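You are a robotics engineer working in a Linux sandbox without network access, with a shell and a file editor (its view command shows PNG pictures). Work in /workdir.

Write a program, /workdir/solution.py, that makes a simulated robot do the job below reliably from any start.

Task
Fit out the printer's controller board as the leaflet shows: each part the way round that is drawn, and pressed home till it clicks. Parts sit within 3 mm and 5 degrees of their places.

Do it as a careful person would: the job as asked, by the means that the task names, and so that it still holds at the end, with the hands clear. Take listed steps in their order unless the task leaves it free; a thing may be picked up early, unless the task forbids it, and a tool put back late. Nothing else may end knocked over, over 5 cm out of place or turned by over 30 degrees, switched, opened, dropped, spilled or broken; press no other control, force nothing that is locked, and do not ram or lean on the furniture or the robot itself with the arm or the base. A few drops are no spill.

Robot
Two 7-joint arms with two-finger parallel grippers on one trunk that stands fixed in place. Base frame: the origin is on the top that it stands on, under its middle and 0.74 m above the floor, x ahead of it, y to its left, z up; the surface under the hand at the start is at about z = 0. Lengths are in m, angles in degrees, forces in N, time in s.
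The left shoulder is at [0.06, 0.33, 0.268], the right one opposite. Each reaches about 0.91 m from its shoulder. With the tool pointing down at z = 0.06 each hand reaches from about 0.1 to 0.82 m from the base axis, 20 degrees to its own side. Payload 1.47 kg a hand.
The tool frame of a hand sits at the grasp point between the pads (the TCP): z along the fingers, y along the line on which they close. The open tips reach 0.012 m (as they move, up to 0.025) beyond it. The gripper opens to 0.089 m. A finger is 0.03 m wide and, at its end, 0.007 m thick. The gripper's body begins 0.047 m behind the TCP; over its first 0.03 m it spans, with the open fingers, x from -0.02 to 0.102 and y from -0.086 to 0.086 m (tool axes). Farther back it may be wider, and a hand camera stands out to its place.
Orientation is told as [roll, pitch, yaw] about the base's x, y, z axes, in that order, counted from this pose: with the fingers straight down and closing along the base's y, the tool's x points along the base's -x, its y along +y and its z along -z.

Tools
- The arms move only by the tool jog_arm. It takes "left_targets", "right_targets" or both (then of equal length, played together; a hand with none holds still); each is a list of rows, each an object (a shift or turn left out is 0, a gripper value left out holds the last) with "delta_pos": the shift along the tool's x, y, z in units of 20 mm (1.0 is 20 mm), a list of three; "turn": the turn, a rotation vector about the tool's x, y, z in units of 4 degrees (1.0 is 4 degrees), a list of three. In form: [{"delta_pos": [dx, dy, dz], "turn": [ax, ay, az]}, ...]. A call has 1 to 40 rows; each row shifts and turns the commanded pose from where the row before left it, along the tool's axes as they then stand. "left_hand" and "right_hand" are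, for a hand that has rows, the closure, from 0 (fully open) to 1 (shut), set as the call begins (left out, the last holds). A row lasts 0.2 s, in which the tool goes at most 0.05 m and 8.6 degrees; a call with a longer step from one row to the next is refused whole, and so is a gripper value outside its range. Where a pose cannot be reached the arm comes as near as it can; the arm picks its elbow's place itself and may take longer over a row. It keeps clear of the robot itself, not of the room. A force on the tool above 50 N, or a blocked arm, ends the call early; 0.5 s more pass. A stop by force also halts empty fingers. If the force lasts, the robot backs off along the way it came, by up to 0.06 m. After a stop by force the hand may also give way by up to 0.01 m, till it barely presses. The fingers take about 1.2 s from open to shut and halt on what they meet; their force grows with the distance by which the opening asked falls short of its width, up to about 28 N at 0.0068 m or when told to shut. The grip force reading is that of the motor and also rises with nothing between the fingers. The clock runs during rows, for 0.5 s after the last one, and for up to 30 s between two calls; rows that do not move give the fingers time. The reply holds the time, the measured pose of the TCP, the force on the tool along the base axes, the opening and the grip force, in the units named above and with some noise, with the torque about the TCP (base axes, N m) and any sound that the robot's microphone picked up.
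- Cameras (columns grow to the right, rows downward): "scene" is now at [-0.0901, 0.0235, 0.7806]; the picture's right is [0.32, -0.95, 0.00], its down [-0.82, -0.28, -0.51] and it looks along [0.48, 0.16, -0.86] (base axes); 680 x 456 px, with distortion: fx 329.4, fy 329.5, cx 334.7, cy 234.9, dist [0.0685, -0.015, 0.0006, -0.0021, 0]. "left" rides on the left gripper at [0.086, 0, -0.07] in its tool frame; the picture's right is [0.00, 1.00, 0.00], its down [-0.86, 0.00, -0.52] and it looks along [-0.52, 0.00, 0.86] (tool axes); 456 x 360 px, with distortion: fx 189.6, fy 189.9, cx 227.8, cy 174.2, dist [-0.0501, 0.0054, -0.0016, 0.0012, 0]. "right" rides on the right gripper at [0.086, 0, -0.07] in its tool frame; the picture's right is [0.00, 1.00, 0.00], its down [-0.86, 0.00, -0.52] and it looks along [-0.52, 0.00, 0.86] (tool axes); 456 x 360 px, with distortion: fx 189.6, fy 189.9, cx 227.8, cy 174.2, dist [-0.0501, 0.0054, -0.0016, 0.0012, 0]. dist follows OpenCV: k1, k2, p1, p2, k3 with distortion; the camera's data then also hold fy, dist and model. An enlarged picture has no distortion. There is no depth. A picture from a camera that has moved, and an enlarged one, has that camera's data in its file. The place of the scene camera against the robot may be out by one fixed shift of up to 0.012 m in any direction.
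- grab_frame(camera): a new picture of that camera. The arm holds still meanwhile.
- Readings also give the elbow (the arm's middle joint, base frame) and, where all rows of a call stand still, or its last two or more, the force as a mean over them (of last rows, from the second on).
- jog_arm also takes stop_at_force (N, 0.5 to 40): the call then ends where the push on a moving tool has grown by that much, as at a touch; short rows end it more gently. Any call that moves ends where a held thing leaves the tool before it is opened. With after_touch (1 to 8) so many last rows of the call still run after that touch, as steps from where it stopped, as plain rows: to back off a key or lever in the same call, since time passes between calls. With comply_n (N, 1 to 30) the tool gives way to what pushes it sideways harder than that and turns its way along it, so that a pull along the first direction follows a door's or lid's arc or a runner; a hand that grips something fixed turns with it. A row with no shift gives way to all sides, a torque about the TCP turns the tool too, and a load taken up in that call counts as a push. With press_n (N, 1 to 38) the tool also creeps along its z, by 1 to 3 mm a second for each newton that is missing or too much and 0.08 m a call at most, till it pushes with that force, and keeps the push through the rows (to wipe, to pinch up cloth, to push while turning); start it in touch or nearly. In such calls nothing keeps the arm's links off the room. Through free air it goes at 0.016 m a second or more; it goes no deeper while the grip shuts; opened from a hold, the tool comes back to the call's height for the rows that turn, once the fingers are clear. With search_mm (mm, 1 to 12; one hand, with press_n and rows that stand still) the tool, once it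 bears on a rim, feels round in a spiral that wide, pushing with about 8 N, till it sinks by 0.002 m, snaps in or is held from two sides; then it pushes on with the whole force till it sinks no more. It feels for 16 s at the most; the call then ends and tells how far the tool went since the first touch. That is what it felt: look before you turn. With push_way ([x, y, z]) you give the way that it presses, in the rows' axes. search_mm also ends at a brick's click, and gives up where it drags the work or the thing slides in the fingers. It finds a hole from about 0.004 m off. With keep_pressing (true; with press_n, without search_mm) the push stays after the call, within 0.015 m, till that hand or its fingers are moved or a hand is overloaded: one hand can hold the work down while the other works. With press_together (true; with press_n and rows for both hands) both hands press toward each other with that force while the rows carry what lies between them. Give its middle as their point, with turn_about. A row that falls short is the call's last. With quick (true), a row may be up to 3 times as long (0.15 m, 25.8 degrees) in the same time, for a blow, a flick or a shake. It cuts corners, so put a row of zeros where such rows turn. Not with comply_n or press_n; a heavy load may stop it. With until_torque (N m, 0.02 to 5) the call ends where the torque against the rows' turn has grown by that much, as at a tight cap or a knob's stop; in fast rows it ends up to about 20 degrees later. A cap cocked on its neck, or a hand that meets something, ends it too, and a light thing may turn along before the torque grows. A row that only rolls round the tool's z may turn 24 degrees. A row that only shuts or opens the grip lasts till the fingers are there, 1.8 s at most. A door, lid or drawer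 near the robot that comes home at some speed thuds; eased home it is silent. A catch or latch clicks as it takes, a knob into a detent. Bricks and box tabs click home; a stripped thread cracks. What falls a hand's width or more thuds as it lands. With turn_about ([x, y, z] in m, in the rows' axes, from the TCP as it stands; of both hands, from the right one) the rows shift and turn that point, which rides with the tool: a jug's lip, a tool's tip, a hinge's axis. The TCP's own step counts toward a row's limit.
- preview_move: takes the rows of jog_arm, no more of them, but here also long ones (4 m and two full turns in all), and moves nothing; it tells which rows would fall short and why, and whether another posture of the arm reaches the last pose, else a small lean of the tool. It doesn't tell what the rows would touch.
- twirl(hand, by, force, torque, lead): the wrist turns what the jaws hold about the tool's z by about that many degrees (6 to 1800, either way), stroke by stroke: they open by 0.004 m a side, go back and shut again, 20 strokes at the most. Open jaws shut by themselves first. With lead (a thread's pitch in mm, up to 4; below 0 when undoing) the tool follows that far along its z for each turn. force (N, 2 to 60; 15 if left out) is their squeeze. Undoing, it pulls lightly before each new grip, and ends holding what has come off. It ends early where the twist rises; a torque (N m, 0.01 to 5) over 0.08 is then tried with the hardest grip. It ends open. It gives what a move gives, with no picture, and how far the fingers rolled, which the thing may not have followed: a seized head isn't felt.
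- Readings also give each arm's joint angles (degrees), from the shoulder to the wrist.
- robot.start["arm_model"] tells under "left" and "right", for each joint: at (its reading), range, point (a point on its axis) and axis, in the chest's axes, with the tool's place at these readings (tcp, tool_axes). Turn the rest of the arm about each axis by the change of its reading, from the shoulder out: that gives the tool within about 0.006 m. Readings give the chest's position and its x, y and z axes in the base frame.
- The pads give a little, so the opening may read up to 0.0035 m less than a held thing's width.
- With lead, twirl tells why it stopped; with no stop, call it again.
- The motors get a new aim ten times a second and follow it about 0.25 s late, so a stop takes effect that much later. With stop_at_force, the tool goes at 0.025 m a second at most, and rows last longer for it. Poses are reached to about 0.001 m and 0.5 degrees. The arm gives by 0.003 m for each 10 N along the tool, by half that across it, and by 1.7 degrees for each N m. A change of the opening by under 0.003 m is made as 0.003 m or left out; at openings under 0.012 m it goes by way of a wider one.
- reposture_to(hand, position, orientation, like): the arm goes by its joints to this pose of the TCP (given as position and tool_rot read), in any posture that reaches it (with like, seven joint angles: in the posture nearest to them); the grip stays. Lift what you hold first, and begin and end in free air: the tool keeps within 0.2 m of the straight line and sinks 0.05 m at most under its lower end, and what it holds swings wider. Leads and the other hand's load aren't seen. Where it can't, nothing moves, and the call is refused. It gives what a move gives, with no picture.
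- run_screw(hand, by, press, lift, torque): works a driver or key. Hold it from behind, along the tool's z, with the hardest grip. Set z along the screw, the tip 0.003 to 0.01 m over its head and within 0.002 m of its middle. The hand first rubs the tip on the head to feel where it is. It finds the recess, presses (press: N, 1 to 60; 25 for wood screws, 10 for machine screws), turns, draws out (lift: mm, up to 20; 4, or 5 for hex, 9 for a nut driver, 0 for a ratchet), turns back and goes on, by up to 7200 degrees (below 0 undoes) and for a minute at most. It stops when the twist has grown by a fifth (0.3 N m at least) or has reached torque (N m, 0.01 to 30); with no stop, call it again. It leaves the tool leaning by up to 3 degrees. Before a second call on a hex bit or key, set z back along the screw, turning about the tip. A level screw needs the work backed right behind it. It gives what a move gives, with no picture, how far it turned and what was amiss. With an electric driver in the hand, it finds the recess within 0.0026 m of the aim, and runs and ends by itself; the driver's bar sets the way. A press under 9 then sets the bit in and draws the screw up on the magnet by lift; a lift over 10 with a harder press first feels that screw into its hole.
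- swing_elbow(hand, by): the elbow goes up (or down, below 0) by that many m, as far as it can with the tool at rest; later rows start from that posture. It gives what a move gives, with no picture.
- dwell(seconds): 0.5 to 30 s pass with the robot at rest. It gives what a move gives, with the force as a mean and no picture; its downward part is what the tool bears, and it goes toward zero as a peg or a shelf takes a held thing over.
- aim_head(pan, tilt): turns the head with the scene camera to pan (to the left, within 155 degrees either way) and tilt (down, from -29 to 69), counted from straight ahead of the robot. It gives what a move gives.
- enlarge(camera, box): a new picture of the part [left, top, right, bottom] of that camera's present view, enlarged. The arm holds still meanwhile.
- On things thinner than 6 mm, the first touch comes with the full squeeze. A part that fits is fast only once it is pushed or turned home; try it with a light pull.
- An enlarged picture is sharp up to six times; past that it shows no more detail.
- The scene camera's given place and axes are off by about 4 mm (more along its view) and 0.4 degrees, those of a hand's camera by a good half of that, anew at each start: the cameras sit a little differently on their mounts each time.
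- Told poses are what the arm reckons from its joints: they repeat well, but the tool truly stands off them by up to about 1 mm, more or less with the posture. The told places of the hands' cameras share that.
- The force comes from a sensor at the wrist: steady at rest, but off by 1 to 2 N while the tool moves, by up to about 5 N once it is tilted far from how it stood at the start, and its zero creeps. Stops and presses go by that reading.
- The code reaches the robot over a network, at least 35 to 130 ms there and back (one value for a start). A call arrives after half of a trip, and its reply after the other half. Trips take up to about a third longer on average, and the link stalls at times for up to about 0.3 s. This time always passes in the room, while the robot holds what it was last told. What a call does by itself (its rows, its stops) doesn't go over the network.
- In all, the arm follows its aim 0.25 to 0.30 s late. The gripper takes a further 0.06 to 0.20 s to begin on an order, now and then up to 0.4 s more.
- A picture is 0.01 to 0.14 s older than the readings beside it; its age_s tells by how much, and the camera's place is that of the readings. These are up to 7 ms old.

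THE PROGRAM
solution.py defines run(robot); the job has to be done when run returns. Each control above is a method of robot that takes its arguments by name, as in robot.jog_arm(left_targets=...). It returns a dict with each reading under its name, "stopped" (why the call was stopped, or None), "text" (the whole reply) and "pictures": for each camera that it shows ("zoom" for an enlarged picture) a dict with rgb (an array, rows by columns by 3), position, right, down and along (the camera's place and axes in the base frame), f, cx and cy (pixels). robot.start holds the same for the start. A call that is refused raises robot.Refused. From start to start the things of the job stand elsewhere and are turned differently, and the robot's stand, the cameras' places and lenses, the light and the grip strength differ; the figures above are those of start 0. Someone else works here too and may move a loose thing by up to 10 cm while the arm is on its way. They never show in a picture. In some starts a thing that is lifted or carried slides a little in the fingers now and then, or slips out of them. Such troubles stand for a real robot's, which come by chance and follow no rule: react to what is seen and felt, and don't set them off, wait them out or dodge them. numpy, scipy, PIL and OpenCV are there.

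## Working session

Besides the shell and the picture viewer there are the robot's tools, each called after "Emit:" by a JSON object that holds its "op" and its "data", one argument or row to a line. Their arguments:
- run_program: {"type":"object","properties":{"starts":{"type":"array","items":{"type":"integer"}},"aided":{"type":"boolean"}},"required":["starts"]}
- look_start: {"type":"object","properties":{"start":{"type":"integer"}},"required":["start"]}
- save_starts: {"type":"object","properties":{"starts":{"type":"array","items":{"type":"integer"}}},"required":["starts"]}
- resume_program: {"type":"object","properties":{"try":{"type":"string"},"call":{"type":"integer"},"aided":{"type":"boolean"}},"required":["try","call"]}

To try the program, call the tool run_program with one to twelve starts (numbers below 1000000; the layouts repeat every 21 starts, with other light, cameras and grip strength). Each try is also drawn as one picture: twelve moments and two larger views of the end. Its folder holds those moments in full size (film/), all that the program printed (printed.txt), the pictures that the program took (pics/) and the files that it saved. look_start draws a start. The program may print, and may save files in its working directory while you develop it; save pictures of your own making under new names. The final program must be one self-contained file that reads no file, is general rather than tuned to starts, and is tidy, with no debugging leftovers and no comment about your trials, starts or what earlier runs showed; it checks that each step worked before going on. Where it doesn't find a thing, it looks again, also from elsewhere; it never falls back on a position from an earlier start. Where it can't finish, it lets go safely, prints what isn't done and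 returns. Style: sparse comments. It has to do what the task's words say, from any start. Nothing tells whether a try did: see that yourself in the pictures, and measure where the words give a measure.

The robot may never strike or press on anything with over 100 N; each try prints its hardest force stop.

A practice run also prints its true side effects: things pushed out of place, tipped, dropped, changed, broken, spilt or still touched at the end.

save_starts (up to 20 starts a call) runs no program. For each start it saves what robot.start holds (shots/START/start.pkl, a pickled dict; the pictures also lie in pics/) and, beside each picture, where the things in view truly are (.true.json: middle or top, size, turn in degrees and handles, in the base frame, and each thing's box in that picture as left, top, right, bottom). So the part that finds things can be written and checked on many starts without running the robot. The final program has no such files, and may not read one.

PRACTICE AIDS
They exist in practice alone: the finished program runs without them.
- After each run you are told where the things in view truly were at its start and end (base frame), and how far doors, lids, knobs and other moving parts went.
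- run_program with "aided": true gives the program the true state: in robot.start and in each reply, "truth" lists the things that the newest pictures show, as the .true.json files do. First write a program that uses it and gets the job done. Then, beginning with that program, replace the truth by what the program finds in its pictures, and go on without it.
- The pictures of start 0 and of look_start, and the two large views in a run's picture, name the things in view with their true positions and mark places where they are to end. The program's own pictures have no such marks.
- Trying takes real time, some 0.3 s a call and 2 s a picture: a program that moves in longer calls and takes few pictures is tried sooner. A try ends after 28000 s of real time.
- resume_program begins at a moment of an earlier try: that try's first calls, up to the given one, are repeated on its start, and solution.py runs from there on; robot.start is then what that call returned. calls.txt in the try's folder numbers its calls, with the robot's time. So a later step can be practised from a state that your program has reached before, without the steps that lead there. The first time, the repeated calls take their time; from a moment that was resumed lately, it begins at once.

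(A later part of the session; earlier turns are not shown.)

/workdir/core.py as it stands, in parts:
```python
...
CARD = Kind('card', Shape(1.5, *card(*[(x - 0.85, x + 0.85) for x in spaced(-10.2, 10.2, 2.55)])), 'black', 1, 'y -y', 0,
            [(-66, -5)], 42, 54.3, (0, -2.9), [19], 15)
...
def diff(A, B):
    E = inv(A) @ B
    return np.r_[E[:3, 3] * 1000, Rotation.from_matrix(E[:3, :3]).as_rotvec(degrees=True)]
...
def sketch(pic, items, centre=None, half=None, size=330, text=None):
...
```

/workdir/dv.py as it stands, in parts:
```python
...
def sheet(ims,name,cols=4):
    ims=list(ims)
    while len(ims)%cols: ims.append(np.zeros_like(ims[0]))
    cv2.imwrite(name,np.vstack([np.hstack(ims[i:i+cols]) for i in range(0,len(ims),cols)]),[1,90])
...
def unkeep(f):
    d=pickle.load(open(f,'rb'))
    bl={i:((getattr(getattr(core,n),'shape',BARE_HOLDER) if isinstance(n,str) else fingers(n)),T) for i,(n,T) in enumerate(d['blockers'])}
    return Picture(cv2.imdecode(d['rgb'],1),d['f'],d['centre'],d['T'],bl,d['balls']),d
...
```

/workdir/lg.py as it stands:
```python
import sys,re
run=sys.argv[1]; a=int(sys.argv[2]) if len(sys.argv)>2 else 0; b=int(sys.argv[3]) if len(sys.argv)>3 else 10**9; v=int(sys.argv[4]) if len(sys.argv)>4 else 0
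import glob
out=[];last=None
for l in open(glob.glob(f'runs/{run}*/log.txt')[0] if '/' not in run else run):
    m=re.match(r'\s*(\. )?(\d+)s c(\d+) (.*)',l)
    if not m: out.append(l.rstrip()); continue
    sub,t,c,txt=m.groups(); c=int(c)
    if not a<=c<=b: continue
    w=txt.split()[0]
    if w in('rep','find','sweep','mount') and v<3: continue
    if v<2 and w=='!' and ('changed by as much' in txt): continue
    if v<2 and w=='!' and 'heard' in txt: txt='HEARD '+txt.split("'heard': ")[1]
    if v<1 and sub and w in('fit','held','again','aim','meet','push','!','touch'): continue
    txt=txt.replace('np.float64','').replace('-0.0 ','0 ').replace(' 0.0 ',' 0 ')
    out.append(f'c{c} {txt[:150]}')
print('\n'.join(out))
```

```bash
cd /workdir; cat dv.py | head -70; cat src/e_vision.py
```

```text
from core import *
import pickle,time
core_quiet=1
def mk(p):
    R=Rotation.from_matrix(np.array([p['right'],p['down'],p['along']]).T).as_matrix()
    return Picture(np.ascontiguousarray(p['rgb']),p['f'],(p['cx'],p['cy']),pose(R,p['position']),{},np.zeros((0,4)))
def draw(pic,items,centre=None,half=0.022,size=330,text=None):
    if centre is None: centre=apply(items[0][1],items[0][0].middle)
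    c=pic.project(centre); k=size/(2*half/pic.pixel(centre))
    M=np.array([[k,0,size/2-k*c[0]],[0,k,size/2-k*c[1]]])
    im=cv2.warpAffine(np.ascontiguousarray(pic.rgb[...,::-1]),M,(size,size),flags=cv2.INTER_CUBIC)
    for sh,T in items:
        pts,uv,n,l=pic.outline(sh,T); ok=pic.shows(pts)
        for p in uv[ok]*k+M[:,2]: cv2.circle(im,tuple(np.round(p*16).astype(int)),12,(255,0,255),-1,cv2.LINE_AA,4)
    if text: cv2.putText(im,text,(3,14),0,0.45,(0,255,255),1,cv2.LINE_AA)
    return im
def sheet(ims,name,cols=4):
    ims=list(ims)
    while len(ims)%cols: ims.append(np.zeros_like(ims[0]))
    cv2.imwrite(name,np.vstack([np.hstack(ims[i:i+cols]) for i in range(0,len(ims),cols)]),[1,90])
def survey(s):
    o=pickle.load(open(f'runs/012_start{s}/o.pkl','rb'))
    seen={}
    for r in o:
        for t in r['truth']: seen[(t['name'],tuple(t['centre']))]=t
    pic=stitch([mk(r['pictures']['zoom']) for r in o[1:10]])
    pic.balls=np.vstack([np.array(FOOT+MAST[:4])*MM]+[b for h in HANDS for b in (column_balls(h),arm_balls(h,np.array([-105,0,0,105,0,75,0.])))])
    return pic,list(seen.values())
KINDS={k.name:k for k in STEPS+[BOARD,HOLDER,LEAFLET]}
NM={'motor driver':'driver','blue fuse':'fuse','yellow relay':'relay','radio module':'radio','memory card':'card','controller board':'board'}
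import glob,json,core
def unkeep(f):
    d=pickle.load(open(f,'rb'))
    bl={i:((getattr(getattr(core,n),'shape',BARE_HOLDER) if isinstance(n,str) else fingers(n)),T) for i,(n,T) in enumerate(d['blockers'])}
    return Picture(cv2.imdecode(d['rgb'],1),d['f'],d['centre'],d['T'],bl,d['balls']),d
def truth(s):
    th={}
    for f in glob.glob(f'shots/{s%21}/pics/*.true.json'):
        for t in json.load(open(f))['things']: th[(t['name'],tuple(t['centre']))]=dict(t,name=NM.get(t['name'],t['name']))
    return list(th.values())
def overview(s):
    f=sorted(glob.glob(f'runs/*_start{s}/k*_overview.pkl'))
    return unkeep(f[-1])[0] if f else survey(s)[0]
class FakeRig(Rig):
    def __init__(self): self.things=[]; self.phantoms=[]; self.last_seen={}

class FakeRobot:
    def __init__(self,s): self.start=pickle.load(open(f'shots/{s%21}/start.pkl','rb'))
def world(s):
    rig=Rig(FakeRobot(s)); rig.things=[Thing(KINDS[n],T) for n,T in pickle.load(open(f'tmp/world{s}.pkl','rb'))]
    tr=truth(s); off=[x for x in tr if x['name']=='board'][0]['centre']-rig.all(BOARD)[0].middle
    pic=overview(s); pic.blockers={t:(t.shape,t.T) for t in rig.things}; rig.bare=bare_places(rig,pic)
    for t in rig.things:
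        t.T=shifted(t.T,off*(1,1,0)); r=min(t.kind.rests+[CARD_SLOT]*(t.kind is CARD),key=lambda r:norm(r[2,:3]-t.T[2,:3])); t.T[2,3]=r[2,3]
    for x in tr:
        K=KINDS.get(x['name'])
        if K and missing(rig,K) and not any(norm((t.middle-x['centre'])[:2])<0.025 for t in rig.things): rig.things.append(Thing(K,flat(*x['centre'][:2],x['yaw'])@K.usual[0]))
    for a in rig.arms: setq(a,PARK)
    return rig
def setq(a,q):
    T=forward(a.hand,q); a.rig.read.update({a.hand+'_joint angles':q,a.hand+'_position':T[:3,3],a.hand+'_tool_rot':Rotation.from_matrix(T[:3,:3]@DOWN).as_euler('xyz',degrees=True),a.hand+'_width':0.03})
import os
if 'SHOW' not in os.environ: core.show=core.keep=lambda *a,**k:None
os.environ.setdefault('LOG','tmp/dv.log')


# ---------------------------------------------------------------- vision

def ramp(v, lo, hi):
    return np.clip((v - lo) / (hi - lo), 0, 1)


def tints_of(rgb):
    """How much each pixel speaks for each colour, from -1 to 1."""
    rgb = rgb.astype(np.float32)
    top, low = (functools.reduce(pick, cv2.split(rgb)) for pick in (np.maximum, np.minimum))
    plain = rgb[(top - low < 0.2 * top) & (top > 60)]
    grey = np.median(plain, 0) if len(plain) > 0.15 * top.size else np.full(3, 130, np.float32)
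    rgb = rgb * (grey.mean() / grey)
    hue, sat, top = cv2.split(cv2.cvtColor(rgb, cv2.COLOR_RGB2HSV))
    vivid, light = ramp(sat * top / (top + 25), 0.08, 0.28), top / grey.mean()
    glare = ramp(light, 1.05, 1.15) * ramp(top, 190, 240) * (1 - vivid)
    out = [2 * vivid * ramp(180 - np.abs(np.abs(hue - h) - 180), 1.5 * w, 0.7 * w) - 1 + 0.9 * glare for h, w in HUES.values()]
    out.append(2 * ramp(light, 0.75, 0.45) * ramp(sat * top, 45, 22) - 1)
    bright = min(1.25, 250 / grey.mean())
    out.append((1 - vivid) * (ramp(light, 1.02, max(bright, 1.1)) + 0.9) - 0.9 - 0.8 * ramp(light, 0.6, 0.35))
    out.append(0.6 * ramp(np.abs(np.log(light + 1e-3)), 0.12, 0.4) * (1 - vivid) - 0.8 * vivid)
    out.append(out[-1] - 1.2 * ramp(light, 0.55, 0.35))
    out.append(1.3 * ramp(sat, 0.04, 0.14) * ramp(np.abs(hue - 125), 60, 40) - 0.3 + 0.3 * glare)
    return np.array(out, np.float32)


class Picture:
    """A pinhole picture, with the things that may block the view in it."""

    def __init__(self, rgb, f, centre, T, blockers, balls):
        self.rgb, self.f, self.centre, self.T = rgb, f, np.array(centre, float), T
        self.blockers, self.balls = blockers, balls
        self.eye, self.size, self.cues = T[:3, 3], np.array(rgb.shape[1::-1]), None

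    def of(self, *things):
        """The picture as a view of these things, which then do not count as blocking it."""
        others = {key: blocker for key, blocker in self.blockers.items() if key not in things}
        return Picture(self.rgb, self.f, self.centre, self.T, others, self.balls)

    def project(self, pts):
        c = (pts - self.eye) @ self.T[:3, :3]
        return c[..., :2] / np.maximum(c[..., 2:], 1e-3) * self.f + self.centre

    def ground(self, uv, z=0.0):
        ray = np.concatenate([(uv - self.centre) / self.f, np.ones_like(uv[..., :1])], -1) @ self.T[:3, :3].T
        return self.eye + ray * (z - self.eye[2]) / np.minimum(ray[..., 2:], -1e-3)

    def pixel(self, point):
        """The size of a pixel at that point."""
        return max((point - self.eye) @ self.T[:3, 2], 0.02) / self.f

    def framed(self, pts, border=1):
        uv = self.project(pts)
        return ((uv > border) & (uv < self.size - 1 - border)).all(-1)

    def shows(self, pts, border=1):
        keep = self.framed(pts, border)
        if len(self.balls):
            to, way = self.balls[:, :3] - self.eye, unit(pts - self.eye)
            along = np.clip(way @ to.T, 0, norm(pts - self.eye)[:, None])
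            keep &= ((to ** 2).sum(1) - 2 * along * (way @ to.T) + along ** 2 > self.balls[:, 3] ** 2).all(1)
        for shape, T in self.blockers.values():
            local = apply(inv(T), np.vstack([pts[keep], self.eye]))
            keep[keep] = ~shape.hides(local[:-1], local[-1])
        return keep

    def window(self, point, reach, pixel):
        """The surroundings of a point, at no finer a scale than the given pixel size."""
        half = 1.25 * reach / self.pixel(point) + 4
        lo = np.clip(self.project(point) - half, 0, self.size - 8).astype(int)
        hi = np.clip(self.project(point) + half, lo + 8, self.size).astype(int)
        k = min(1.0, self.pixel(point) / pixel)
        k = max(k, 6 / (hi - lo).min())
        rgb = cv2.resize(self.rgb[lo[1]:hi[1], lo[0]:hi[0]], None, fx=k, fy=k, interpolation=cv2.INTER_AREA)
        ray = unit(point - self.eye)

        def off_line(p):
            return norm(p - self.eye - ray * np.clip((p - self.eye) @ ray, 0, norm(point - self.eye))[..., None])

        near = {key: (shape, T) for key, (shape, T) in self.blockers.items()
                if off_line(apply(T, shape.middle)) < shape.radius + reach}
        balls = self.balls[off_line(self.balls[:, :3]) < self.balls[:, 3] + reach]
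        return Picture(rgb, self.f * k, (self.centre - lo + 0.5) * k - 0.5, self.T, near, balls)

    def evidence(self):
        """The colour maps, then maps of the edges that run in each of eight directions."""
        if self.cues is None:
            soft = cv2.GaussianBlur(self.rgb.astype(np.float32), (0, 0), 0.6)
            gx, gy = cv2.Sobel(soft, -1, 1, 0) / 8, cv2.Sobel(soft, -1, 0, 1) / 8
            level = 0.035 * cv2.blur(soft.max(2), (5, 5)) + 2.5
            edges = []
            for a in np.arange(8) * np.pi / 8:
                across, along = norm(gx * np.cos(a) + gy * np.sin(a)), norm(gy * np.cos(a) - gx * np.sin(a))
                g = np.maximum(across - along, 0) / level
                edges.append(g * g / (1 + g * g))
            edges = [e - 0.7 * cv2.blur(e, (9, 9)) - 0.08 for e in edges]
            self.cues = np.pad(np.concatenate([tints_of(self.rgb), np.array(edges, np.float32)]), ((0, 0), (1, 1), (1, 1)))
        return self.cues

    def blank(self, level):
        """Wipes the evidence wherever the view of the plane at that height is blocked."""
        cells = np.maximum(self.size // 3, 1)
        uv = (grid(np.arange(cells[1]), np.arange(cells[0]))[:, ::-1] + 0.5) * self.size / cells - 0.5
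        clear = np.float32(self.shows(self.ground(uv, level), -1)).reshape(cells[::-1])
        self.evidence()[:, 1:-1, 1:-1] *= cv2.resize(clear, self.rgb.shape[1::-1])

    def outline(self, shape, T):
        """The visible edge points of a shape, where they fall in the picture, and the normals there."""
        pts, way = shape.outline(apply(inv(T), self.eye))
        pts, way = apply(T, pts), way @ T[:3, :3].T
        uv = self.project(pts)
        run = (self.project(pts + way * 1e-4) - uv) / 1e-4 * self.pixel(apply(T, shape.middle))
        return pts, uv, unit(run)[:, ::-1] * (1, -1), np.minimum(norm(run), 1)


def samples(pic, shape, T):
    """Points of the shape that face the camera, the map of evidence that each is read from, and their weights."""
    pts, _, normal, length = pic.outline(shape, T)
    spots, area, colour = shape.surface(apply(inv(T), pic.eye))
    way = np.round(np.arctan2(normal[:, 1], normal[:, 0]) / np.pi * 8).astype(int) % 8 + len(COLOURS)
    weight = np.r_[length * shape.step / shape.radius / 6, area / shape.radius ** 2 / 1.5]
    return np.vstack([pts, apply(T, spots)]), np.r_[way, colour], weight


def read(pic, pts, layer, shifts=np.zeros((1, 3))):
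    R = pic.T[:3, :3].astype(np.float32)
    c = (np.float32(pts - pic.eye) @ R).T[:, None] + (np.float32(shifts) @ R).T[:, :, None]
    u, v = (np.clip(c[i] / np.maximum(c[2], 1e-3) * pic.f + (pic.centre[i] + 1.5), 0, pic.size[i] + 1).astype(np.int32)
            for i in (0, 1))
    cues = pic.evidence()
    return cues.take((np.int32(layer) * cues.shape[1] + v) * cues.shape[2] + u)


def rate(pic, shape, T):
    """How well the picture bears out the shape at T, and how much of it is in view."""
    pts, layer, weight = samples(pic, shape, T)
    clear = pic.shows(pts)
    return read(pic, pts[clear], layer[clear])[0] @ weight[clear], weight[clear].sum() / (weight.sum() + 1e-9)


def slide(pic, shape, T, shifts):
    """The best rating of the shape among the shifts, and the pose; a few points sift out the hopeless ones first."""
    pts, layer, weight = samples(pic, shape, T)
    for count, keep in ((40, len(shifts) // 5), (160, 30)):
        if len(shifts) > 150:
            few = np.searchsorted(np.cumsum(weight), spaced(0, weight.sum(), weight.sum() / count))
            shifts = shifts[np.argpartition(-read(pic, pts[few], layer[few], shifts).sum(1), keep)[:keep]]
    marks = read(pic, pts, layer, shifts) @ weight
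    return marks.max(), shifted(T, shifts[marks.argmax()])


def fit(views, T, spread, slack, prior=None):
    """Pulls a shape's edges onto those in the pictures, from up to slack away; views are (picture, shape).

    spread is a 6 x n basis of the likely errors of the prior pose: shifts and turns about the shape's middle.
    Returns the pose and the share of the visible edges that were found in the last view.
    """
    prior = T if prior is None else prior
    pivot, found = views[0][1].middle, 0.0
    for shrink in (1, 1, 0.7, 0.5, 0.35, 0.25, 0.25):
        mid = apply(T, pivot)
        rows, misses, weights = [], [], []
        for pic, shape in views:
            pts, uv, normal, length = pic.outline(shape, T)
            keep, found = pic.shows(pts) & (length > 0.3), 0.0
            if keep.sum() < 8:
                continue
            pts, uv, normal = pts[keep], uv[keep], normal[keep]
            depth = (pts - pic.eye) @ pic.T[:3, 2]
            width = max(slack * shrink / pic.pixel(mid), 1.0)
            miss, trust = nearest_edges(pic, uv, normal, width)
            pull = np.c_[normal, -((uv - pic.centre) * normal).sum(1) / pic.f] @ pic.T[:3, :3].T
            rows.append(np.c_[pull, np.cross(pts - mid, pull)] @ spread)
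            misses.append(miss * depth / pic.f)
            noise = np.hypot(0.25 * MM, 0.8 * pic.pixel(mid)) * max(1, len(pts) / 40) ** 0.5
            weights.append(trust / (1 + (miss / width * 1.5) ** 2) ** 2 / noise ** 2)
            found = np.mean((trust > 0.3) & (np.abs(miss) < max(1.0, 0.3 * MM / pic.pixel(mid))))
        if not rows:
            break
        J, miss, w = np.vstack(rows), np.concatenate(misses), np.concatenate(weights)
        off = np.r_[mid - apply(prior, pivot), Rotation.from_matrix(T[:3, :3] @ prior[:3, :3].T).as_rotvec()]
        step = spread @ np.linalg.solve((J.T * w) @ J + np.eye(J.shape[1]), (J.T * w) @ miss - np.linalg.pinv(spread) @ off)
        R = Rotation.from_rotvec(step[3:]).as_matrix()
        T = pose(R, mid + step[:3] - R @ mid) @ T
    return T, found


def nearest_edges(pic, uv, normal, width):
    """For each point, how far along its normal the likeliest edge lies (pixels), and how clear that is."""
    t = np.arange(-np.ceil(2 * width) - 2, np.ceil(2 * width) + 2.1, 0.5)
    strip = 0
    for aside in (-1, 0, 1):
        at = np.float32((uv + aside * normal[:, ::-1] * (1, -1))[:, None] + t[:, None] * normal[:, None])
        strip = strip + cv2.remap(pic.rgb, at, None, cv2.INTER_LINEAR, borderMode=cv2.BORDER_REPLICATE) / np.float32(3)
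    g = norm(strip[:, 3:] - strip[:, :-3]) / (0.06 * (strip[:, 3:] + strip[:, :-3]).max(2) + 6)
    t = (t[3:] + t[:-3])[1:-1] / 2
    before, peak, after = g[:, :-2], g[:, 1:-1], g[:, 2:]
    clear = peak ** 2 / (1 + peak ** 2) * (peak >= before) * (peak > after)
    pick = np.arange(len(uv)), np.argmax(clear * peak ** 0.3 * np.exp(-0.5 * (t / width) ** 2), 1)
    fine = 0.25 * (after - before)[pick] / np.maximum((2 * peak - before - after)[pick], 1e-6)
    return t[pick[1]] + np.clip(fine, -0.25, 0.25), clear[pick]


def doubt(shift, turn, R=np.eye(3)):
    """A basis for fit: likely shifts (mm) along and turns (degrees) about the axes R."""
    S = np.kron(np.eye(2), R) * np.r_[np.multiply(shift, MM), np.radians(turn)]
    return S[:, norm(S.T) > 0]


def shortlist(pic, shape, guesses, shifts, keep, step=0.0):
    """The best few distinct poses among the guesses and their shifts, which are a step apart."""
    mid = apply(guesses[0], shape.middle)
    view = pic.window(mid, shape.radius + norm(shifts).max(), 0.75 * max(step, shape.step))
    view.blank(mid[2])
    best = []
    for _, T in sorted((slide(view, shape, T, shifts) for T in guesses), key=lambda t: -t[0]):
        if len(best) < keep and all(angle(T, S) > 15 or gap(T, S) > shape.radius / 2 for S in best):
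            best.append(T)
    return best


def refine(pic, shape, T, spread):
    """The pose fitted to the picture: (rating, pose, share seen)."""
    view = pic.window(apply(T, shape.middle), shape.radius + 3 * shape.step, 0.3 * shape.step)
    T = fit([(view, shape)], T, spread, shape.step)[0]
    mark, seen = rate(view, shape, T)
    return mark, T, seen


def likeness(pic, kind, T):
    """How well the picture bears out both the outline and the colours of a part at T: about 0.3 if it is there, else near 0."""
    shape = kind.bulk
    view = pic.window(apply(T, shape.middle), shape.radius + 3 * shape.step, 0.3 * shape.step)
    pts, layer, weight = samples(view, shape, T)
    clear, edge, marks = weight * view.shows(pts), layer >= len(COLOURS), read(view, pts, layer)[0]
    edges, colours, chief = (marks[some] @ clear[some] / (clear[some].sum() + 1e-9)
                             for some in (edge, ~edge, np.isin(layer, [COLOURS.index(name) for name in (kind.colour, 'ivory')])))
    return max(edges, 0) * ramp(colours + chief, -1.4, 1.2) * ramp(clear.sum() / weight.sum(), 0.2, 0.8)


def swung(T, shape, turns):
    """The pose turned about the shape's middle by rotation vectors (degrees)."""
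    mid = apply(T, shape.middle)
    return pose(Rotation.from_rotvec(turns, degrees=True).as_matrix(), mid) @ shifted(T, -mid)


def spun(T, shape, yaws):
    return swung(T, shape, np.outer(yaws, Z))


def stitch(pics):
    """One picture from tiles that were taken from one place."""
    f = min(p.f for p in pics)
    lo = np.min([-p.centre * f / p.f for p in pics], 0)
    hi = np.max([(p.size - 1 - p.centre) * f / p.f for p in pics], 0)
    rgb = np.zeros((*(hi - lo).astype(int)[::-1], 3), np.uint8)
    rgb[:] = np.median(pics[len(pics) // 2].rgb, (0, 1))
    for p in pics:
        k = f / p.f
        cv2.warpAffine(p.rgb, np.c_[k * np.eye(2), -k * p.centre - lo], rgb.shape[1::-1], rgb, borderMode=cv2.BORDER_TRANSPARENT)
    return Picture(rgb, f, -lo, pics[0].T, pics[0].blockers, pics[0].balls)


def disc_of_shifts(radius, step):
    n = max(0, np.ceil(radius / step))
    shifts = grid(*[np.arange(-n, n + 1) * step] * 2, [0])
    return shifts[norm(shifts) < max(radius, 0) + 0.7 * step]


def turned(kind, at, rests, step):
    """All the ways in which a thing may lie at a place, told apart to about that step."""
    turn = 360 / kind.turns if all(rest[2, 2] > 0.9 for rest in rests) else 360
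    yaws = np.linspace(0, turn, int(turn / np.degrees(1.8 * step / kind.shape.radius)) + 1, endpoint=False)
    return np.concatenate([flat(at[0], at[1], yaws, at[2]) @ rest for rest in rests])


def locate(pic, kind, at, radius, rests, keep=4):
    """Searches the table around a place for a thing of this kind: (rating, pose, share seen)."""
    shape = kind.shape
    step = max(0.9 * shape.rough.step, 1.2 * pic.pixel(at))
    starts = shortlist(pic, shape.rough, turned(kind, at, rests, step), disc_of_shifts(radius, step), keep)
    if shape.rough is not shape:
        near = disc_of_shifts(1.2 * step, 0.9 * shape.step)
        starts = [shortlist(pic, shape, spun(T, shape, (-5, -2.5, 0, 2.5, 5)), near, 1)[0] for T in starts]
    spread = doubt((5, 5, 0.5 + pic.pixel(at) / MM), (0.5, 0.5, 10))
    return max((refine(pic, shape, T, spread) for T in starts), key=lambda t: t[0])


def sweep(pic, kind, at, radius):
    """Searches a wide stretch of the table for one of the large things: (rating, pose, share seen)."""
    rough = kind.shape.rough
    shifts = grid(*[spaced(-0.17, 0.17, rough.step)] * 2, [0])
    tiles = [p for p in disc_of_shifts(radius - 0.15, 0.33) + at if pic.framed(p, -0.2 / pic.pixel(p))]
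    found = [T for p in tiles for T in shortlist(pic, rough, turned(kind, p, kind.usual, rough.step), shifts, 2)]
    found.sort(key=lambda T: -refine(pic, rough, T, doubt((5, 5, 2), (0, 0, 10)))[0])
    return max((locate(pic, kind, apply(T, rough.middle) * (1, 1, 0), 0.06, kind.usual, 2) for T in found[:3]),
               key=lambda t: t[0], default=(0, None, 0))


def comb(pic, kind, at, half, keep):
    """The likeliest poses of a part that lies on any of its sides in a square around a place."""
    step = max(kind.bulk.rough.step, min(0.0022, half / 10))
    shifts = grid(*[spaced(-half, half, step)] * 2, [0])
    return shortlist(pic, kind.bulk.rough, turned(kind, at, kind.sides, 1.3 * step), shifts, keep, step)


def tumble(pic, shape, starts):
    """Tips, turns and shifts rough poses, ever more finely, to where they match the picture best."""
    for form, by in ((shape.rough, 22), (shape.rough, 13), (shape.rough, 7), (shape, 3))[:3 + (shape.rough is not shape)]:
        step, range_ = max(form.step, 0.0016), norm(apply(starts[0], shape.middle) - pic.eye)
        nearer = np.arange(-1, 2) * step * range_ / shape.radius if shape.rough is not shape else [0]
        shifts = grid(*[np.arange(-3, 4) * 0.7 * step] * 2, nearer) @ pic.T[:3, :3].T
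        guesses = np.concatenate([swung(T, shape, by * grid(*[(0, -1, 1)] * 3)) for T in starts])
        starts = shortlist(pic, form, guesses, shifts, len(starts), step)
    return [refine(pic, shape, T, doubt((3, 3, 3), (8, 8, 8)))[1] for T in starts]


def gauge(pics, kind, at):
    """The pose of a part that lies anyhow near a place, from two views: (likeness, pose)."""
    shape, finds = kind.bulk, []
    for pic, other in (pics, pics[::-1]):
        for T in tumble(pic, shape, comb(pic, kind, at, 0.012 + shape.radius / 3, 8)):
            mid = apply(T, shape.middle)
            depths = np.arange(-0.035, 0.035, 0.001)[:, None] * unit(mid - pic.eye)
            T = slide(other.window(mid, shape.radius + 0.025, 0.75 * shape.step), shape, T, depths)[1]
            views = [(one.window(apply(T, shape.middle), shape.radius + 0.005, 0.25 * shape.step), shape) for one in pics]
            for slack in (1.1, 0.5):
                T = fit(views, T, doubt((3, 3, 3), (8, 8, 8)), slack * shape.step)[0]
            finds.append((np.mean([likeness(one, kind, T) for one in pics]), T))
    return max(finds, key=lambda find: find[0])


def hints(pic, kind, at, radius):
    """Places on the table, near the given one, where the picture has the colour of this part; the best first."""
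    size = np.prod(np.sort(kind.shape.hi - kind.shape.lo)[1:]) ** 0.5
    cell = size / 12
    side = np.arange(-radius - size, radius + size, cell)
    cells = (grid(side, side, [0.036 if kind.colour == 'white' else 0.008]) + at).reshape(len(side), len(side), 3)
    small = pic.window(at, 2 * (radius + size), cell)
    plan = cv2.remap(small.rgb, np.float32(small.project(cells)), None, cv2.INTER_LINEAR, borderMode=cv2.BORDER_REPLICATE)
    tints = ramp(tints_of(plan), -0.1, 1) if kind.colour != 'white' else tints_of(plan) / 2 + 0.5
    if kind.colour == 'white':
        light = np.log(plan.max(2) + np.float32(10))
        speck = cv2.morphologyEx(light, cv2.MORPH_CLOSE, cv2.getStructuringElement(cv2.MORPH_ELLIPSE, (7, 7))) - light
        strength = cv2.GaussianBlur(speck, (0, 0), 1) - 2 * cv2.blur(speck, (25, 25))
    else:
        tint = tints[COLOURS.index(kind.colour)]
        strength = cv2.GaussianBlur(tint, (0, 0), 3) - cv2.GaussianBlur(tint, (0, 0), 12)
    strength *= ramp(cv2.blur(1 - tints[:len(HUES) + 1].max(0), (37, 37)), 0.25, 0.6)
    top = (strength == cv2.dilate(strength, np.ones((9, 9)))) & (strength > 0.03)
    places = cells[top][np.argsort(-strength[top])]
    places = places[pic.shows(places) & (norm((places - at)[:, :2]) < radius + cell)]
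    return places * (1, 1, 0) + at[2] * Z
```

```bash
cd /workdir; cat > t71.py <<'E'
from dv import *
ims=[]
for f in ['k0303_held_card','k0305_held_card','k0308_held_card','k0311_seat_card','k0317_held_card','k0318_seat_card']:
    pic,d=unkeep(f'runs/032_start7/{f}.pkl')
    T=d['tool']@d['held']
    ims.append(core.sketch(pic,[(CARD.shape,T)],half=0.028,size=400,text=f))
    print(f,core.diff(np.eye(4),d['held']).round(1))
sheet(ims,'tmp/o.jpg',3)
E
python t71.py; python lg.py runs/032_start7/log.txt 285 305 2 | uniq | cut -c1-170
```

```text
k0303_held_card [ 5.000e-01  0.000e+00  4.390e+01 -1.000e-01 -1.799e+02 -1.000e-01]
k0305_held_card [ 2.000e-01 -1.000e-01  4.380e+01 -8.000e-01  1.794e+02  8.000e-01]
k0308_held_card [  0.2  -0.2  43.8  -1.7 179.4   0.9]
k0311_seat_card [ -4.2  -0.3  48.9  -1.8 179.5   0.9]
k0317_held_card [-4.200e+00 -1.000e-01  4.890e+01 -2.300e+00  1.795e+02  3.000e-01]
k0318_seat_card [-4.200e+00 -1.000e-01  4.890e+01 -2.400e+00  1.795e+02  1.000e-01]
c288 FITTED radio [('radio module', [0.316, 0.203, 0.053], -135.0, 2)] [316.4 202.4 51.8] -135.73
c288 == card 0 real 1480
c291 again holder [1.02] 1.00 [0.8 0.9 0.7 -0.1 0 0.1]
c291 again pillar [0.89, 0.9] 1.00 [-1.1 -2.1 0.2 0 0.1 -15.5]
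c292 card [(0.73), (0.24)] [-0.2 -3.0 0 0.6 0 0.0]
c292 way card [228.0 -12.8 20.0] left open 14.12 2.12 tilt 0.59
c297 again holder [1.11] 1.00 [-1.1 -1.0 0.4 0 -0.1 0.2]
c297 again narrow terminal [1.76, 1.72] 1.00 [0.7 0.4 0.1 0 -0.6 0.0]
c299 fit card 1.00 [1.2 1.5 0 -1.3 -1.8 -0.1]
c301 shut left card 2.10 for 2.12 F [24.6] [0.0 -0.3 0.0] [-0.4 0.2 -0.1 0 -0.1 0.1]
c303 held card stayed 1.07 1.00 slid 1.09 [-0.3 0 0.3 0 -0.5 0.2]
c303 fit card 0.98 [-0.1 -0.1 0 -0.3 0.7 -0.6]
c305 held card stayed 1.05 1.00 slid 1.19 [-0.3 0 4.0 -0.2 -0.1 0.0]
c305 fit card 0.88 [0 0 0.0 0.1 0 -0.6]
```

View /workdir/tmp/o.jpg

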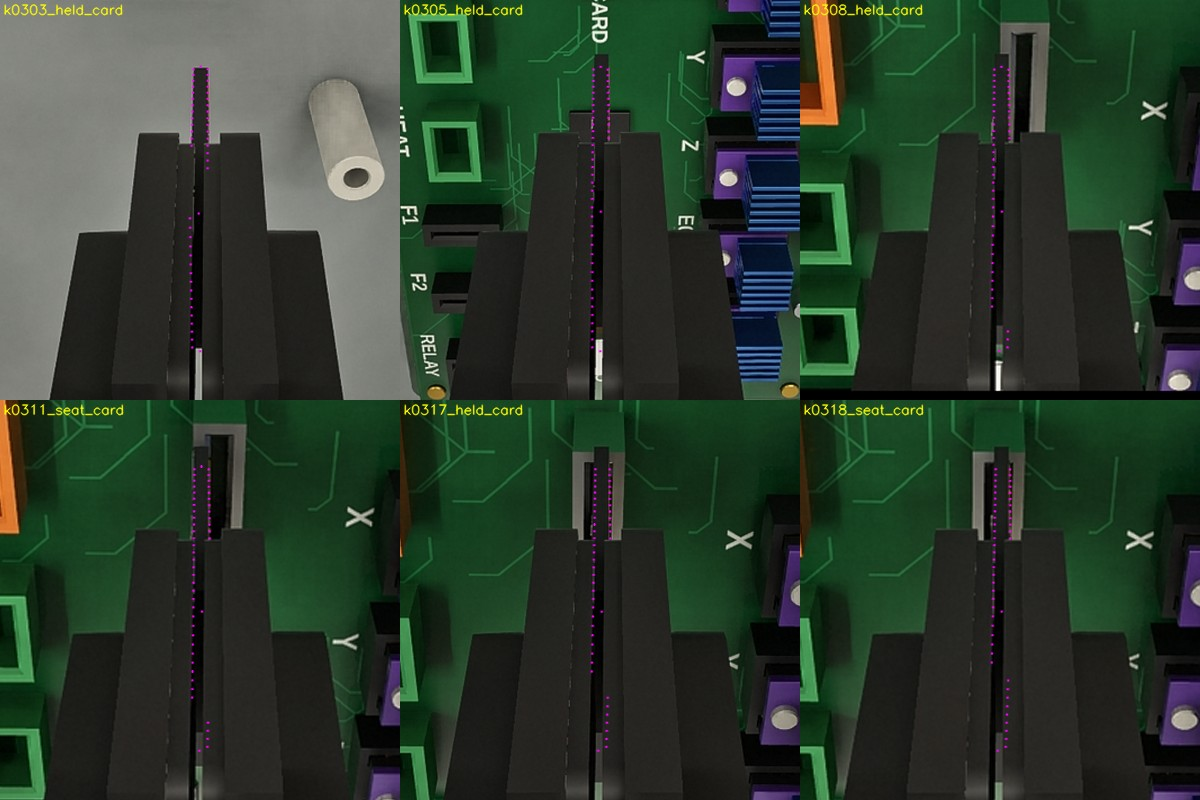

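```bash
cd /workdir; grep -h "held card" runs/032_*/log.txt runs/031_*/log.txt runs/030_*/log.txt | sed 's/[][]//g' | awk '{d=$10-$7; if ($13>1.5||$13<-1.5||$15>4||$15<-4||d>0.05) print $3,$7,$10,d,$11,$13,$15}' | sort -k4 -g | column -t | tail -60; echo; grep -h " rim " runs/032_*/log.txt | awk '{v=$NF; if (v>1.3||v<-1.3) print}' ; grep -h " rim " runs/032_*/log.txt | wc -l
```

```text
878s c516 TROUBLE the card does not land on the rim of its seat
892s c527 rim card left -1.47
1221s c765 rim fuse right -1.60
627s c375 rim radio left -2.23
1007s c633 rim relay left -1.42
927s c550 rim narrow terminal left 1.33
1108s c669 rim wide terminal left 1.41
1160s c725 rim pillar left -1.56
1064s c713 rim pillar right -2.15
488s c310 rim card left 5.22
475s c293 rim radio right 1.45
177bash: column: command not found
```

```bash
cd /workdir; grep  "held card" runs/032_*/log.txt runs/031_*/log.txt runs/030_*/log.txt | sed 's/[][]//g; s/runs.//; s/.log.txt://' | awk '{d=$11-$8; if ($14>1.5||$14<-1.5||$16>4||$16<-4||d>0.05) print $1,$4,$8,$11,"d",d,"x",$12,"z",$14,"ry",$16}' | sort -k6 -g | tail -50; grep -h "held card" runs/032_*/log.txt runs/031_*/log.txt runs/030_*/log.txt | wc -l;  python lg.py runs/032_start1/log.txt 505 527 2 | uniq | cut -c1-150
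```

```text
031_start5 c37 1.05 0.92 d -0.13 x -2.7 z 7.9 ry -14.6
032_start2 c334 0.96 0.86 d -0.1 x -2.0 z 4.1 ry -8.4
032_start7 c511 0.64 0.55 d -0.09 x 1.6 z -6.2 ry 8.1
031_start10 c112 2.44 2.38 d -0.06 x -0.1 z -0.1 ry -4.5
031_start5 c299 1.22 1.16 d -0.06 x 0.1 z 5.5 ry 0.1
032_start12 c412 1.05 0.99 d -0.06 x -0.2 z 6.5 ry -0.1
032_start7 c352 0.96 0.90 d -0.06 x 0.1 z 5.6 ry 0.2
032_start7 c679 0.93 0.87 d -0.06 x -0.2 z 8.2 ry -0.5
032_start1 c525 1.28 1.23 d -0.05 x -1.6 z 3.9 ry -6.6
032_start13 c512 1.08 1.03 d -0.05 x -2.0 z 1.3 ry -8.0
032_start1 c511 1.03 1.00 d -0.03 x -2.7 z 2.6 ry -7.3
032_start3 c320 1.14 1.11 d -0.03 x -0.4 z 7.6 ry 0.6
032_start8 c287 0.81 0.78 d -0.03 x 1.4 z -5.0 ry 8.1
031_start5 c368 0.61 0.60 d -0.01 x -1.5 z -5.7 ry -8.0
032_start7 c342 1.00 0.99 d -0.01 x 0.2 z 6.8 ry 0.1
031_start5 c229 2.21 2.22 d 0.01 x 0.3 z 0.1 ry -5.4
031_start5 c290 1.13 1.14 d 0.01 x 0.1 z 5.9 ry 1.0
032_start7 c332 0.95 0.96 d 0.01 x 0.2 z 5.8 ry -0.1
031_start19 c261 1.20 1.22 d 0.02 x -0.1 z 6.0 ry -0.6
032_start7 c317 0.84 0.87 d 0.03 x 2.6 z 4.6 ry 7.5
031_start5 c287 1.04 1.08 d 0.04 x 0.1 z 5.9 ry 1.0
032_start7 c475 0.98 1.02 d 0.04 x 1.2 z -0.7 ry 7.8
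031_start5 c41 1.17 1.22 d 0.05 x -0.3 z 0.6 ry -0.6
032_start1 c514 1.10 1.15 d 0.05 x 0.3 z -2.7 ry -0.2
032_start7 c694 0.98 1.03 d 0.05 x 0.0 z 0.8 ry -0.4
031_start14 c35 1.10 1.16 d 0.06 x -0.0 z 0.1 ry -0.1
031_start19 c238 2.29 2.35 d 0.06 x 0.0 z -0.7 ry -0.8
031_start5 c90 2.26 2.32 d 0.06 x 0.3 z 0.3 ry -5.9
032_start0 c434 1.18 1.24 d 0.06 x -0.3 z -0.5 ry -1.3
032_start6 c334 1.11 1.18 d 0.07 x -0.2 z -1.0 ry -0.5
032_start7 c308 1.04 1.11 d 0.07 x -0.0 z 3.7 ry -0.2
031_start10 c64 0.99 1.07 d 0.08 x -0.2 z -1.1 ry -0.9
031_start10 c84 2.40 2.49 d 0.09 x -0.0 z 0.4 ry -5.1
031_start5 c274 2.37 2.48 d 0.11 x 0.2 z 0.9 ry -2.2
032_start7 c641 0.87 0.99 d 0.12 x -0.3 z 9.3 ry -9.2
031_start10 c62 0.82 0.95 d 0.13 x 0.4 z -3.5 ry 7.9
032_start8 c290 0.79 0.92 d 0.13 x -0.1 z -1.0 ry 0.2
032_start7 c305 1.05 1.19 d 0.14 x -0.3 z 4.0 ry -0.1
032_start7 c644 0.63 0.77 d 0.14 x 1.6 z 2.4 ry 16.1
031_start5 c293 1.03 1.19 d 0.16 x 0.0 z 6.7 ry -0.1
032_start1 c508 0.77 0.95 d 0.18 x 0.0 z 7.7 ry -0.9
032_start1 c519 1.00 1.28 d 0.28 x -0.7 z -6.3 ry -0.8
031_start10 c190 1.91 2.42 d 0.51 x 0.5 z -1.5 ry 1.3
155
c505 held card stayed 1.21 1.00 slid 1.21 [-0.4 0 0.4 0 0 0.1]
c505 fit card 1.00 [0.0 -0.1 0 -0.3 0.2 -0.1]
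c506 again board [1.26] 0.70 [-1.1 0.1 -0.3 0.1 0 0.0]
c506 fit board 0.79 [-0.3 0.3 0.2 0 0 0.0]
c508 held card stayed 0.77 1.00 slid 0.95 [0.0 0 7.7 0.3 -0.9 -0.0]
c508 fit card 0.71 [0.0 0 0 -0.3 -0.1 -0.0]
c511 held card stayed 1.03 1.00 slid 1.00 [-2.7 0 2.6 -0.3 -7.3 0.0]
c511 fit card 0.77 [0.3 0 0.0 0 1.1 0.9]
c512 again board [1.37] 0.71 [-0.4 -0.2 -0.1 0 0.0 -0.0]
c512 fit board 0.79 [0 0 0 0.0 0 0.0]
c514 held card stayed 1.10 1.00 slid 1.15 [0.3 0.1 -2.7 -0.1 -0.2 -0.1]
c514 fit card 0.89 [0.0 0 0 0.8 0.1 0.1]
c514 fit board 0.78 [0.1 -0.1 0.1 0 0 -0.1]
c516 TROUBLE the card does not land on the rim of its seat
c519 held card stayed 1.00 1.00 slid 1.28 [-0.7 0.1 -6.3 -0.1 -0.8 -0.0]
c519 fit card 0.98 [0.0 0 0 0 -0.1 0.0]
c520 again board [1.38] 0.71 [0.1 0.4 0.2 0.1 0 0.2]
c520 fit board 0.79 [0 -0.1 0.2 0 0 0.0]
c522 held card stayed 1.23 1.00 slid 1.23 [-0.1 0 -0.2 0.1 1.4 -0.1]
c522 fit card 0.96 [0 0 0 0.1 0.1 0.0]
c523 again board [1.31] 0.69 [-0.5 0 -0.1 0.1 0 -0.1]
c523 fit board 0.78 [-0.1 0 0.2 0 0 0.0]
c525 held card stayed 1.28 1.00 slid 1.23 [-1.6 0.1 3.9 -0.4 -6.6 -0.1]
c525 fit card 0.96 [0.1 0 0 0.1 -0.2 -0.0]
c525 fit board 0.82 [-0.2 -0.2 0 0.0 0 0.1]
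c527 ! jog_arm stopped in row 24 (left hand): the force on the tool changed by as much as was asked; the commanded pose now l {}
c527 rim card left -1.47
```

```bash
cd /workdir; grep -n "TROUBLE" runs/032_start9/log.txt | cut -c1-120; python lg.py runs/032_start9/log.txt 795 860 3 | uniq | cut -c1-170 | grep -v "find \|sweep" | head -70
```

```text
254:368s c224 TROUBLE the driver can not be taken up from here
439:615s c390 TROUBLE there is no clear way for the arm
441:624s c391 TROUBLE there is no clear way for the arm
685:985s c623 TROUBLE the fuse slipped out of the fingers
732:1091s c681 TROUBLE the fuse slipped out of the fingers
867:1398s c817 TROUBLE the pillar is not where it was
874:1430s c829 TROUBLE there is no clear way for the arm
887:1477s c842 TROUBLE there is no clear way for the arm
912:1550s c877 TROUBLE there is no clear way for the arm
925:1605s c893 TROUBLE there is no clear way for the arm
941:1657s c910 TROUBLE there is no clear way for the arm
946:1664s c918 TROUBLE there is no clear way for the arm
948:1664s c918 TROUBLE there is no clear way for the arm
1021:1846s c991 TROUBLE the fan bridge slipped out of the fingers
1049:1929s c1027 TROUBLE the fan bridge is not where it was
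c795 held pillar stayed 1.29 1.00 slid 1.33 [-0.5 0 0.6 0 0.3 0.0]
c795 fit pillar 0.79 [0.0 0 0 0.1 0.1 0.0]
c796 again board [1.02] 0.53 [0.8 0.8 -0.7 0 0 -0.3]
c796 fit board 0.75 [0.1 -0.4 0 0.0 0 0.1]
c798 held pillar stayed 1.28 1.00 slid 1.32 [-0.4 0 0.6 0.1 0.3 0.0]
c798 fit pillar 0.87 [0 0 -0.1 0 -0.1 0.0]
c798 fit board 0.66 [0.1 -0.2 -0.2 0 0.0 -0.0]
c800 ! jog_arm stopped in row 16 (left hand): the force on the tool changed by as much as was asked; the commanded pose now l {}
c800 rim pillar left 0.27
c801 fit pillar 0.87 [0 0 0 -0.1 0 0.0]
c801 fit board 0.69 [-0.1 -0.1 0 0 0 -0.0]
c802 aim [-0.2 0 -0.3 0 0.2 0.1]
c803 ! jog_arm stopped in row 38 (left hand): the force on the tool changed by as much as was asked; the commanded pose now l {}
c803 lower True 2.00 [0.1 -0.1 0.6]
c804 push 9 [-1.3 1.3 8.9] 0.00 0
c805 push 12 [0.3 0 12.3] 0.00 0
c805 lowered pillar -46.00 of 46.30 [-0.2 -0.6 0 0.1 0.2 0.2] [0.3 0 12.3] 0
c807 held pillar stayed 1.08 1.00 slid 1.09 [-0.3 0 0.2 -0.4 -0.2 0.0]
c807 fit pillar 0.89 [0.1 0.2 0.1 0.5 0.1 0.0]
c807 in pillar -45.94 [0.6 0 0.4 0.4 0.3 -0.1]
c810 FITTED pillar [('pillar', [0.252, -0.182, 0.06], 118.0, 0)] [251.1 -182.4 59.5] -9.87
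c810 == pillar 1 real 3746
c810 way pillar [-68.7 65.2 6.5] left open 48.05 36.05 tilt 15.00
c811 rep l [98.6 -12.1 -12.9 72.9 -18.6 93.2 -81.8] off 4.14 [185.8 -85.0 616.8]
c812 rep l [113.9 -28.9 2.6 52.0 -25.9 107.6 -102.9] off 3.66 [71.4 123.1 804.3]
c813 rep l [126.7 -36.6 10.4 100.1 -19.3 115.6 -120.4] off 2.78 [-52.2 138.7 530.0]
c814 rep l [127.7 -29.6 15.6 112.5 -24.6 113.2 -130.2] off 2.46 [-71.3 116.9 442.0]
c815 rep l [158.4 -39.2 -12.5 156.4 -15.5 67.3 -134.8] off 2.63 [-135.7 161.6 185.8]
c816 rep l [139.6 -49.0 -19.5 174.0 -33.5 45.4 -122.8] off 1.61 [-68.7 98.7 131.7]
c817 again pillar [-0.03, 0.1, 0.1] 1.00 [0.0 13.1 46.8 -133.1 0 0.0]
c817 TROUBLE the pillar is not where it was
c818 search pillar [-68.7 65.2 0.0] 36
c819 rep l [154.0 -57.9 -22.8 159.5 -19.7 77.0 -124.0] off 2.69 [-69.7 149.4 212.0]
c826 suspects pillar (0.17, [-86, -48, 6]) (0.11, [-110, 145, 6]) (0.1, [-133, -98, 6]) (0.08, [-23, 306, 6])
c827 rep l [153.3 -50.6 -15.2 138.0 -10.2 94.7 -126.9] off 0.22 [-77.4 156.2 328.2]
c828 rep l [145.8 -45.8 -14.7 109.7 -1.3 113.2 -117.7] off 1.27 [-45.2 163.1 479.5]
c829 rep l [20.0 -12.0 0 40.0 0 150.0 -120.0] off 1.60 [217.3 272.8 660.3]
c829 TROUBLE there is no clear way for the arm
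c829 search pillar [-28.7 -14.8 0.0] 1
c829 refused l [21.6 -11.3 -0.9 38.9 -0.1 150.5 -119.4] [34.9 -18.2 3.3 80.2 -57.4 81.6 -127.6]
c830 rep l [71.6 -2.3 11.4 53.4 -8.7 123.9 -159.2] off 9.31 [137.7 -17.7 600.9]
c830 refused l [62.3 -1.7 20.7 52.5 -8.9 124.4 -159.3] [62.2 -15.1 8.6 101.5 -75.7 45.7 -149.8]
c831 rep l [68.1 2.9 6.7 36.2 -56.7 119.2 -138.5] off 11.36 [344.1 100.5 742.4]
c831 refused l [58.4 3.5 18.1 35.1 -58.4 120.0 -138.6] [67.9 -13.0 -5.1 71.8 -80.1 70.4 -130.4]
c832 rep l [63.1 -4.7 6.5 53.5 -69.2 95.2 -134.5] off 9.24 [393.0 97.4 818.3]
c833 rep l [41.1 -13.4 13.1 104.2 -111.2 19.2 -133.1] off 0.52 [397.1 -150.5 634.3]
c834 rep l [54.5 -29.8 7.4 153.7 -148.2 -41.4 -140.0] off 0.69 [77.3 71.0 182.9]
c841 again board [0.79] 0.47 [-1.9 0.5 -0.1 0 0 0.2]
c841 suspects pillar (0.18, [-171, 111, 6]) (0.16, [-158, -140, 8]) (0.15, [-172, -149, 0]) (0.12, [-138, 60, 6])
c842 rep r [-70.0 -12.0 0 40.0 0 150.0 75.7] off 3.10 [117.2 -487.3 660.3]
c842 TROUBLE there is no clear way for the arm
c844 ! jog_arm None {'right hand out of reach, approached as far as the arm can': 'row 1 (row 1: the arm is stretched; short by 0.013 m and 0 degrees)'}
c845 rep l [27.9 -35.0 26.1 122.8 -114.6 38.9 -133.1] off 1.52 [354.5 -38.9 664.5]
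c846 rep l [5.4 -30.9 47.1 98.5 -75.7 135.9 -129.9] off 0.77 [206.6 266.7 687.5]
c847 rep l [-70.0 -12.0 0 40.0 0 150.0 -120.0] off 4.50 [117.2 487.3 660.3]
c848 rep r [-70.0 -12.0 0 40.0 0 150.0 76.1] off 3.40 [117.2 -487.3 660.3]
c858 search pillar [80.0 100.0 0.0] 224
c859 rep r [-46.5 -12.3 1.0 51.6 0.4 136.5 78.8] off 1.00 [230.1 -499.3 638.8]
c860 rep r [13.0 -8.3 2.4 88.0 0.4 98.2 77.4] off 1.75 [462.1 -217.2 459.3]
```

```bash
cd /workdir; for s in 0 1 2 3 4 6 7 11 12 13; do echo "== $s"; grep "TROUBLE" runs/032_start$s/log.txt | cut -d' ' -f2,4- | cut -c1-70 | awk '{c=$1; $1=""; if ($0!=p) {printf "%s%s; ", c, $0}; p=$0} END {print ""}'; done; grep -h " lowered " runs/032_*/log.txt | awk '{k=$4; v=($5=="terminal"||$5=="bridge")?$6:$5; a[k]=a[k]" "v} END {for (k in a) print k, a[k]}'
```

```text
== 0
c125 the driver has moved; c174 the driver is not where it was; c209 the driver slipped out of the fingers; c750 the fuse slipped out of the fingers; c767 there is no way to take up a fuse; 
== 1
c239 the driver slipped out of the fingers; c333 the radio slipped out of the fingers; c516 the card does not land on the rim of its seat; c813 the fuse slipped out of the fingers; c833 the fuse has moved; c840 the fuse is not where it was; c953 the board is not where it was; c979 the fingers did not close on the fan bridge; c989 the fan bridge has to be looked at anew; c1011 the fingers did not close on the fan bridge; c1021 the fan bridge has to be looked at anew; c1044 the fingers did not close on the fan bridge; c1046 the fan bridge has to be looked at anew; c1066 the fingers did not close on the fan bridge; c1076 the fan bridge has to be looked at anew; c1098 the fingers did not close on the fan bridge; 
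== 2
c209 the driver slipped out of the fingers; c611 the fuse slipped out of the fingers; c726 the fingers did not close on the fan bridge; c736 the fan bridge has to be looked at anew; c774 the fingers did not close on the fan bridge; c786 the fan bridge has to be looked at anew; c829 the fingers did not close on the fan bridge; c842 the fan bridge has to be looked at anew; c889 the fingers did not close on the fan bridge; c900 the fan bridge has to be looked at anew; 
== 3
c724 the fan bridge slipped out of the fingers; 
== 4
c178 the driver has moved; c235 the driver is not where it was; c303 the radio can not be taken up from here; c636 the fuse slipped out of the fingers; 
== 6

== 7
c403 the card does not click home; c407 the card is not where it was; c517 the card slipped out of the fingers; c850 the wide terminal has moved; c853 the wide terminal is not where it was; c1034 the fuse slipped out of the fingers; c1053 there is no way to take up a fuse; c1147 the board is not where it was; 
== 11
c374 the card slipped out of the fingers; c501 the card is not where it was; c697 there is no way to take up a card; 
== 12
c184 the driver does not go in; c215 the driver has moved; c285 the driver is not where it was; 
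== 13
c307 the driver slipped out of the fingers; c397 the radio slipped out of the fingers; c687 the relay has moved; 
fan  -9.00 -8.80 -9.00 -8.70 -9.00 -8.70 -9.10 -8.50 -8.70
pillar  -46.20 -44.40 -46.10 -45.89 -45.89 -46.10 -46.30 -46.00 -46.10 -46.30 -45.90 -46.00 -45.80 -46.20 -46.39 -46.20 -46.00 -46.00
narrow  -6.80 -6.60 -6.60 -6.80 -6.60 -6.80 -7.10 -6.60 -7.80 -6.30 -6.80 -6.70 -6.60 -6.79 -6.40 -6.61 -6.80 -1.80 -6.70 -6.79 -8.10 -7.70
driver  -4.70 -4.80 -4.48 -5.12 -5.08 -5.00 -4.50 -5.00 -4.81 -4.90 -5.00 -4.70 -4.90 -5.00 -4.79 -4.90 -4.61 0.10 0.10 0.20 -4.50 -4.57 -5.00 -5.10 -4.90 -4.80 -4.99 -4.90 -4.99 -4.88 -4.72 -5.10 -4.70 -4.90 -4.70 -4.80 -5.00 -4.90 -4.90 -4.69 -5.01 -4.60 -4.70 -4.70 -4.80 -5.10 -4.79 -4.70 -4.90 -4.80 -4.50 -4.80 -4.90 -4.79 -5.00 -4.92 -4.50 -4.89 -4.90 -4.50 -5.01 -4.71 -4.80
relay  -1.30 -1.50 -1.01 -2.00 -1.60 -1.60 -1.89 -1.50 -1.40 -1.51 -1.60
radio  -1.30 -1.38 -1.29 -0.85 -0.91 -1.16 -1.21 -1.18 -0.61 -0.79 -0.68 -0.86
card  -12.10 -11.40 -8.60 -7.90 -8.20 -7.90 -7.90 -7.20 -0.49 -0.71 -0.50 -0.32 -8.44 -9.80 -8.30
wide  -6.94 -6.90 -6.80 -6.59 -6.50 -6.89 -6.40 -6.80 -6.90 -6.49 -6.50
fuse  -1.10 -1.62 -1.50 -1.70 -1.60 -1.71 -1.70 -5.11 -1.60 -1.20 -5.50 -1.39 -1.91 -1.49 -1.40 -1.40 -1.61 -2.21 -2.80 -1.20
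```

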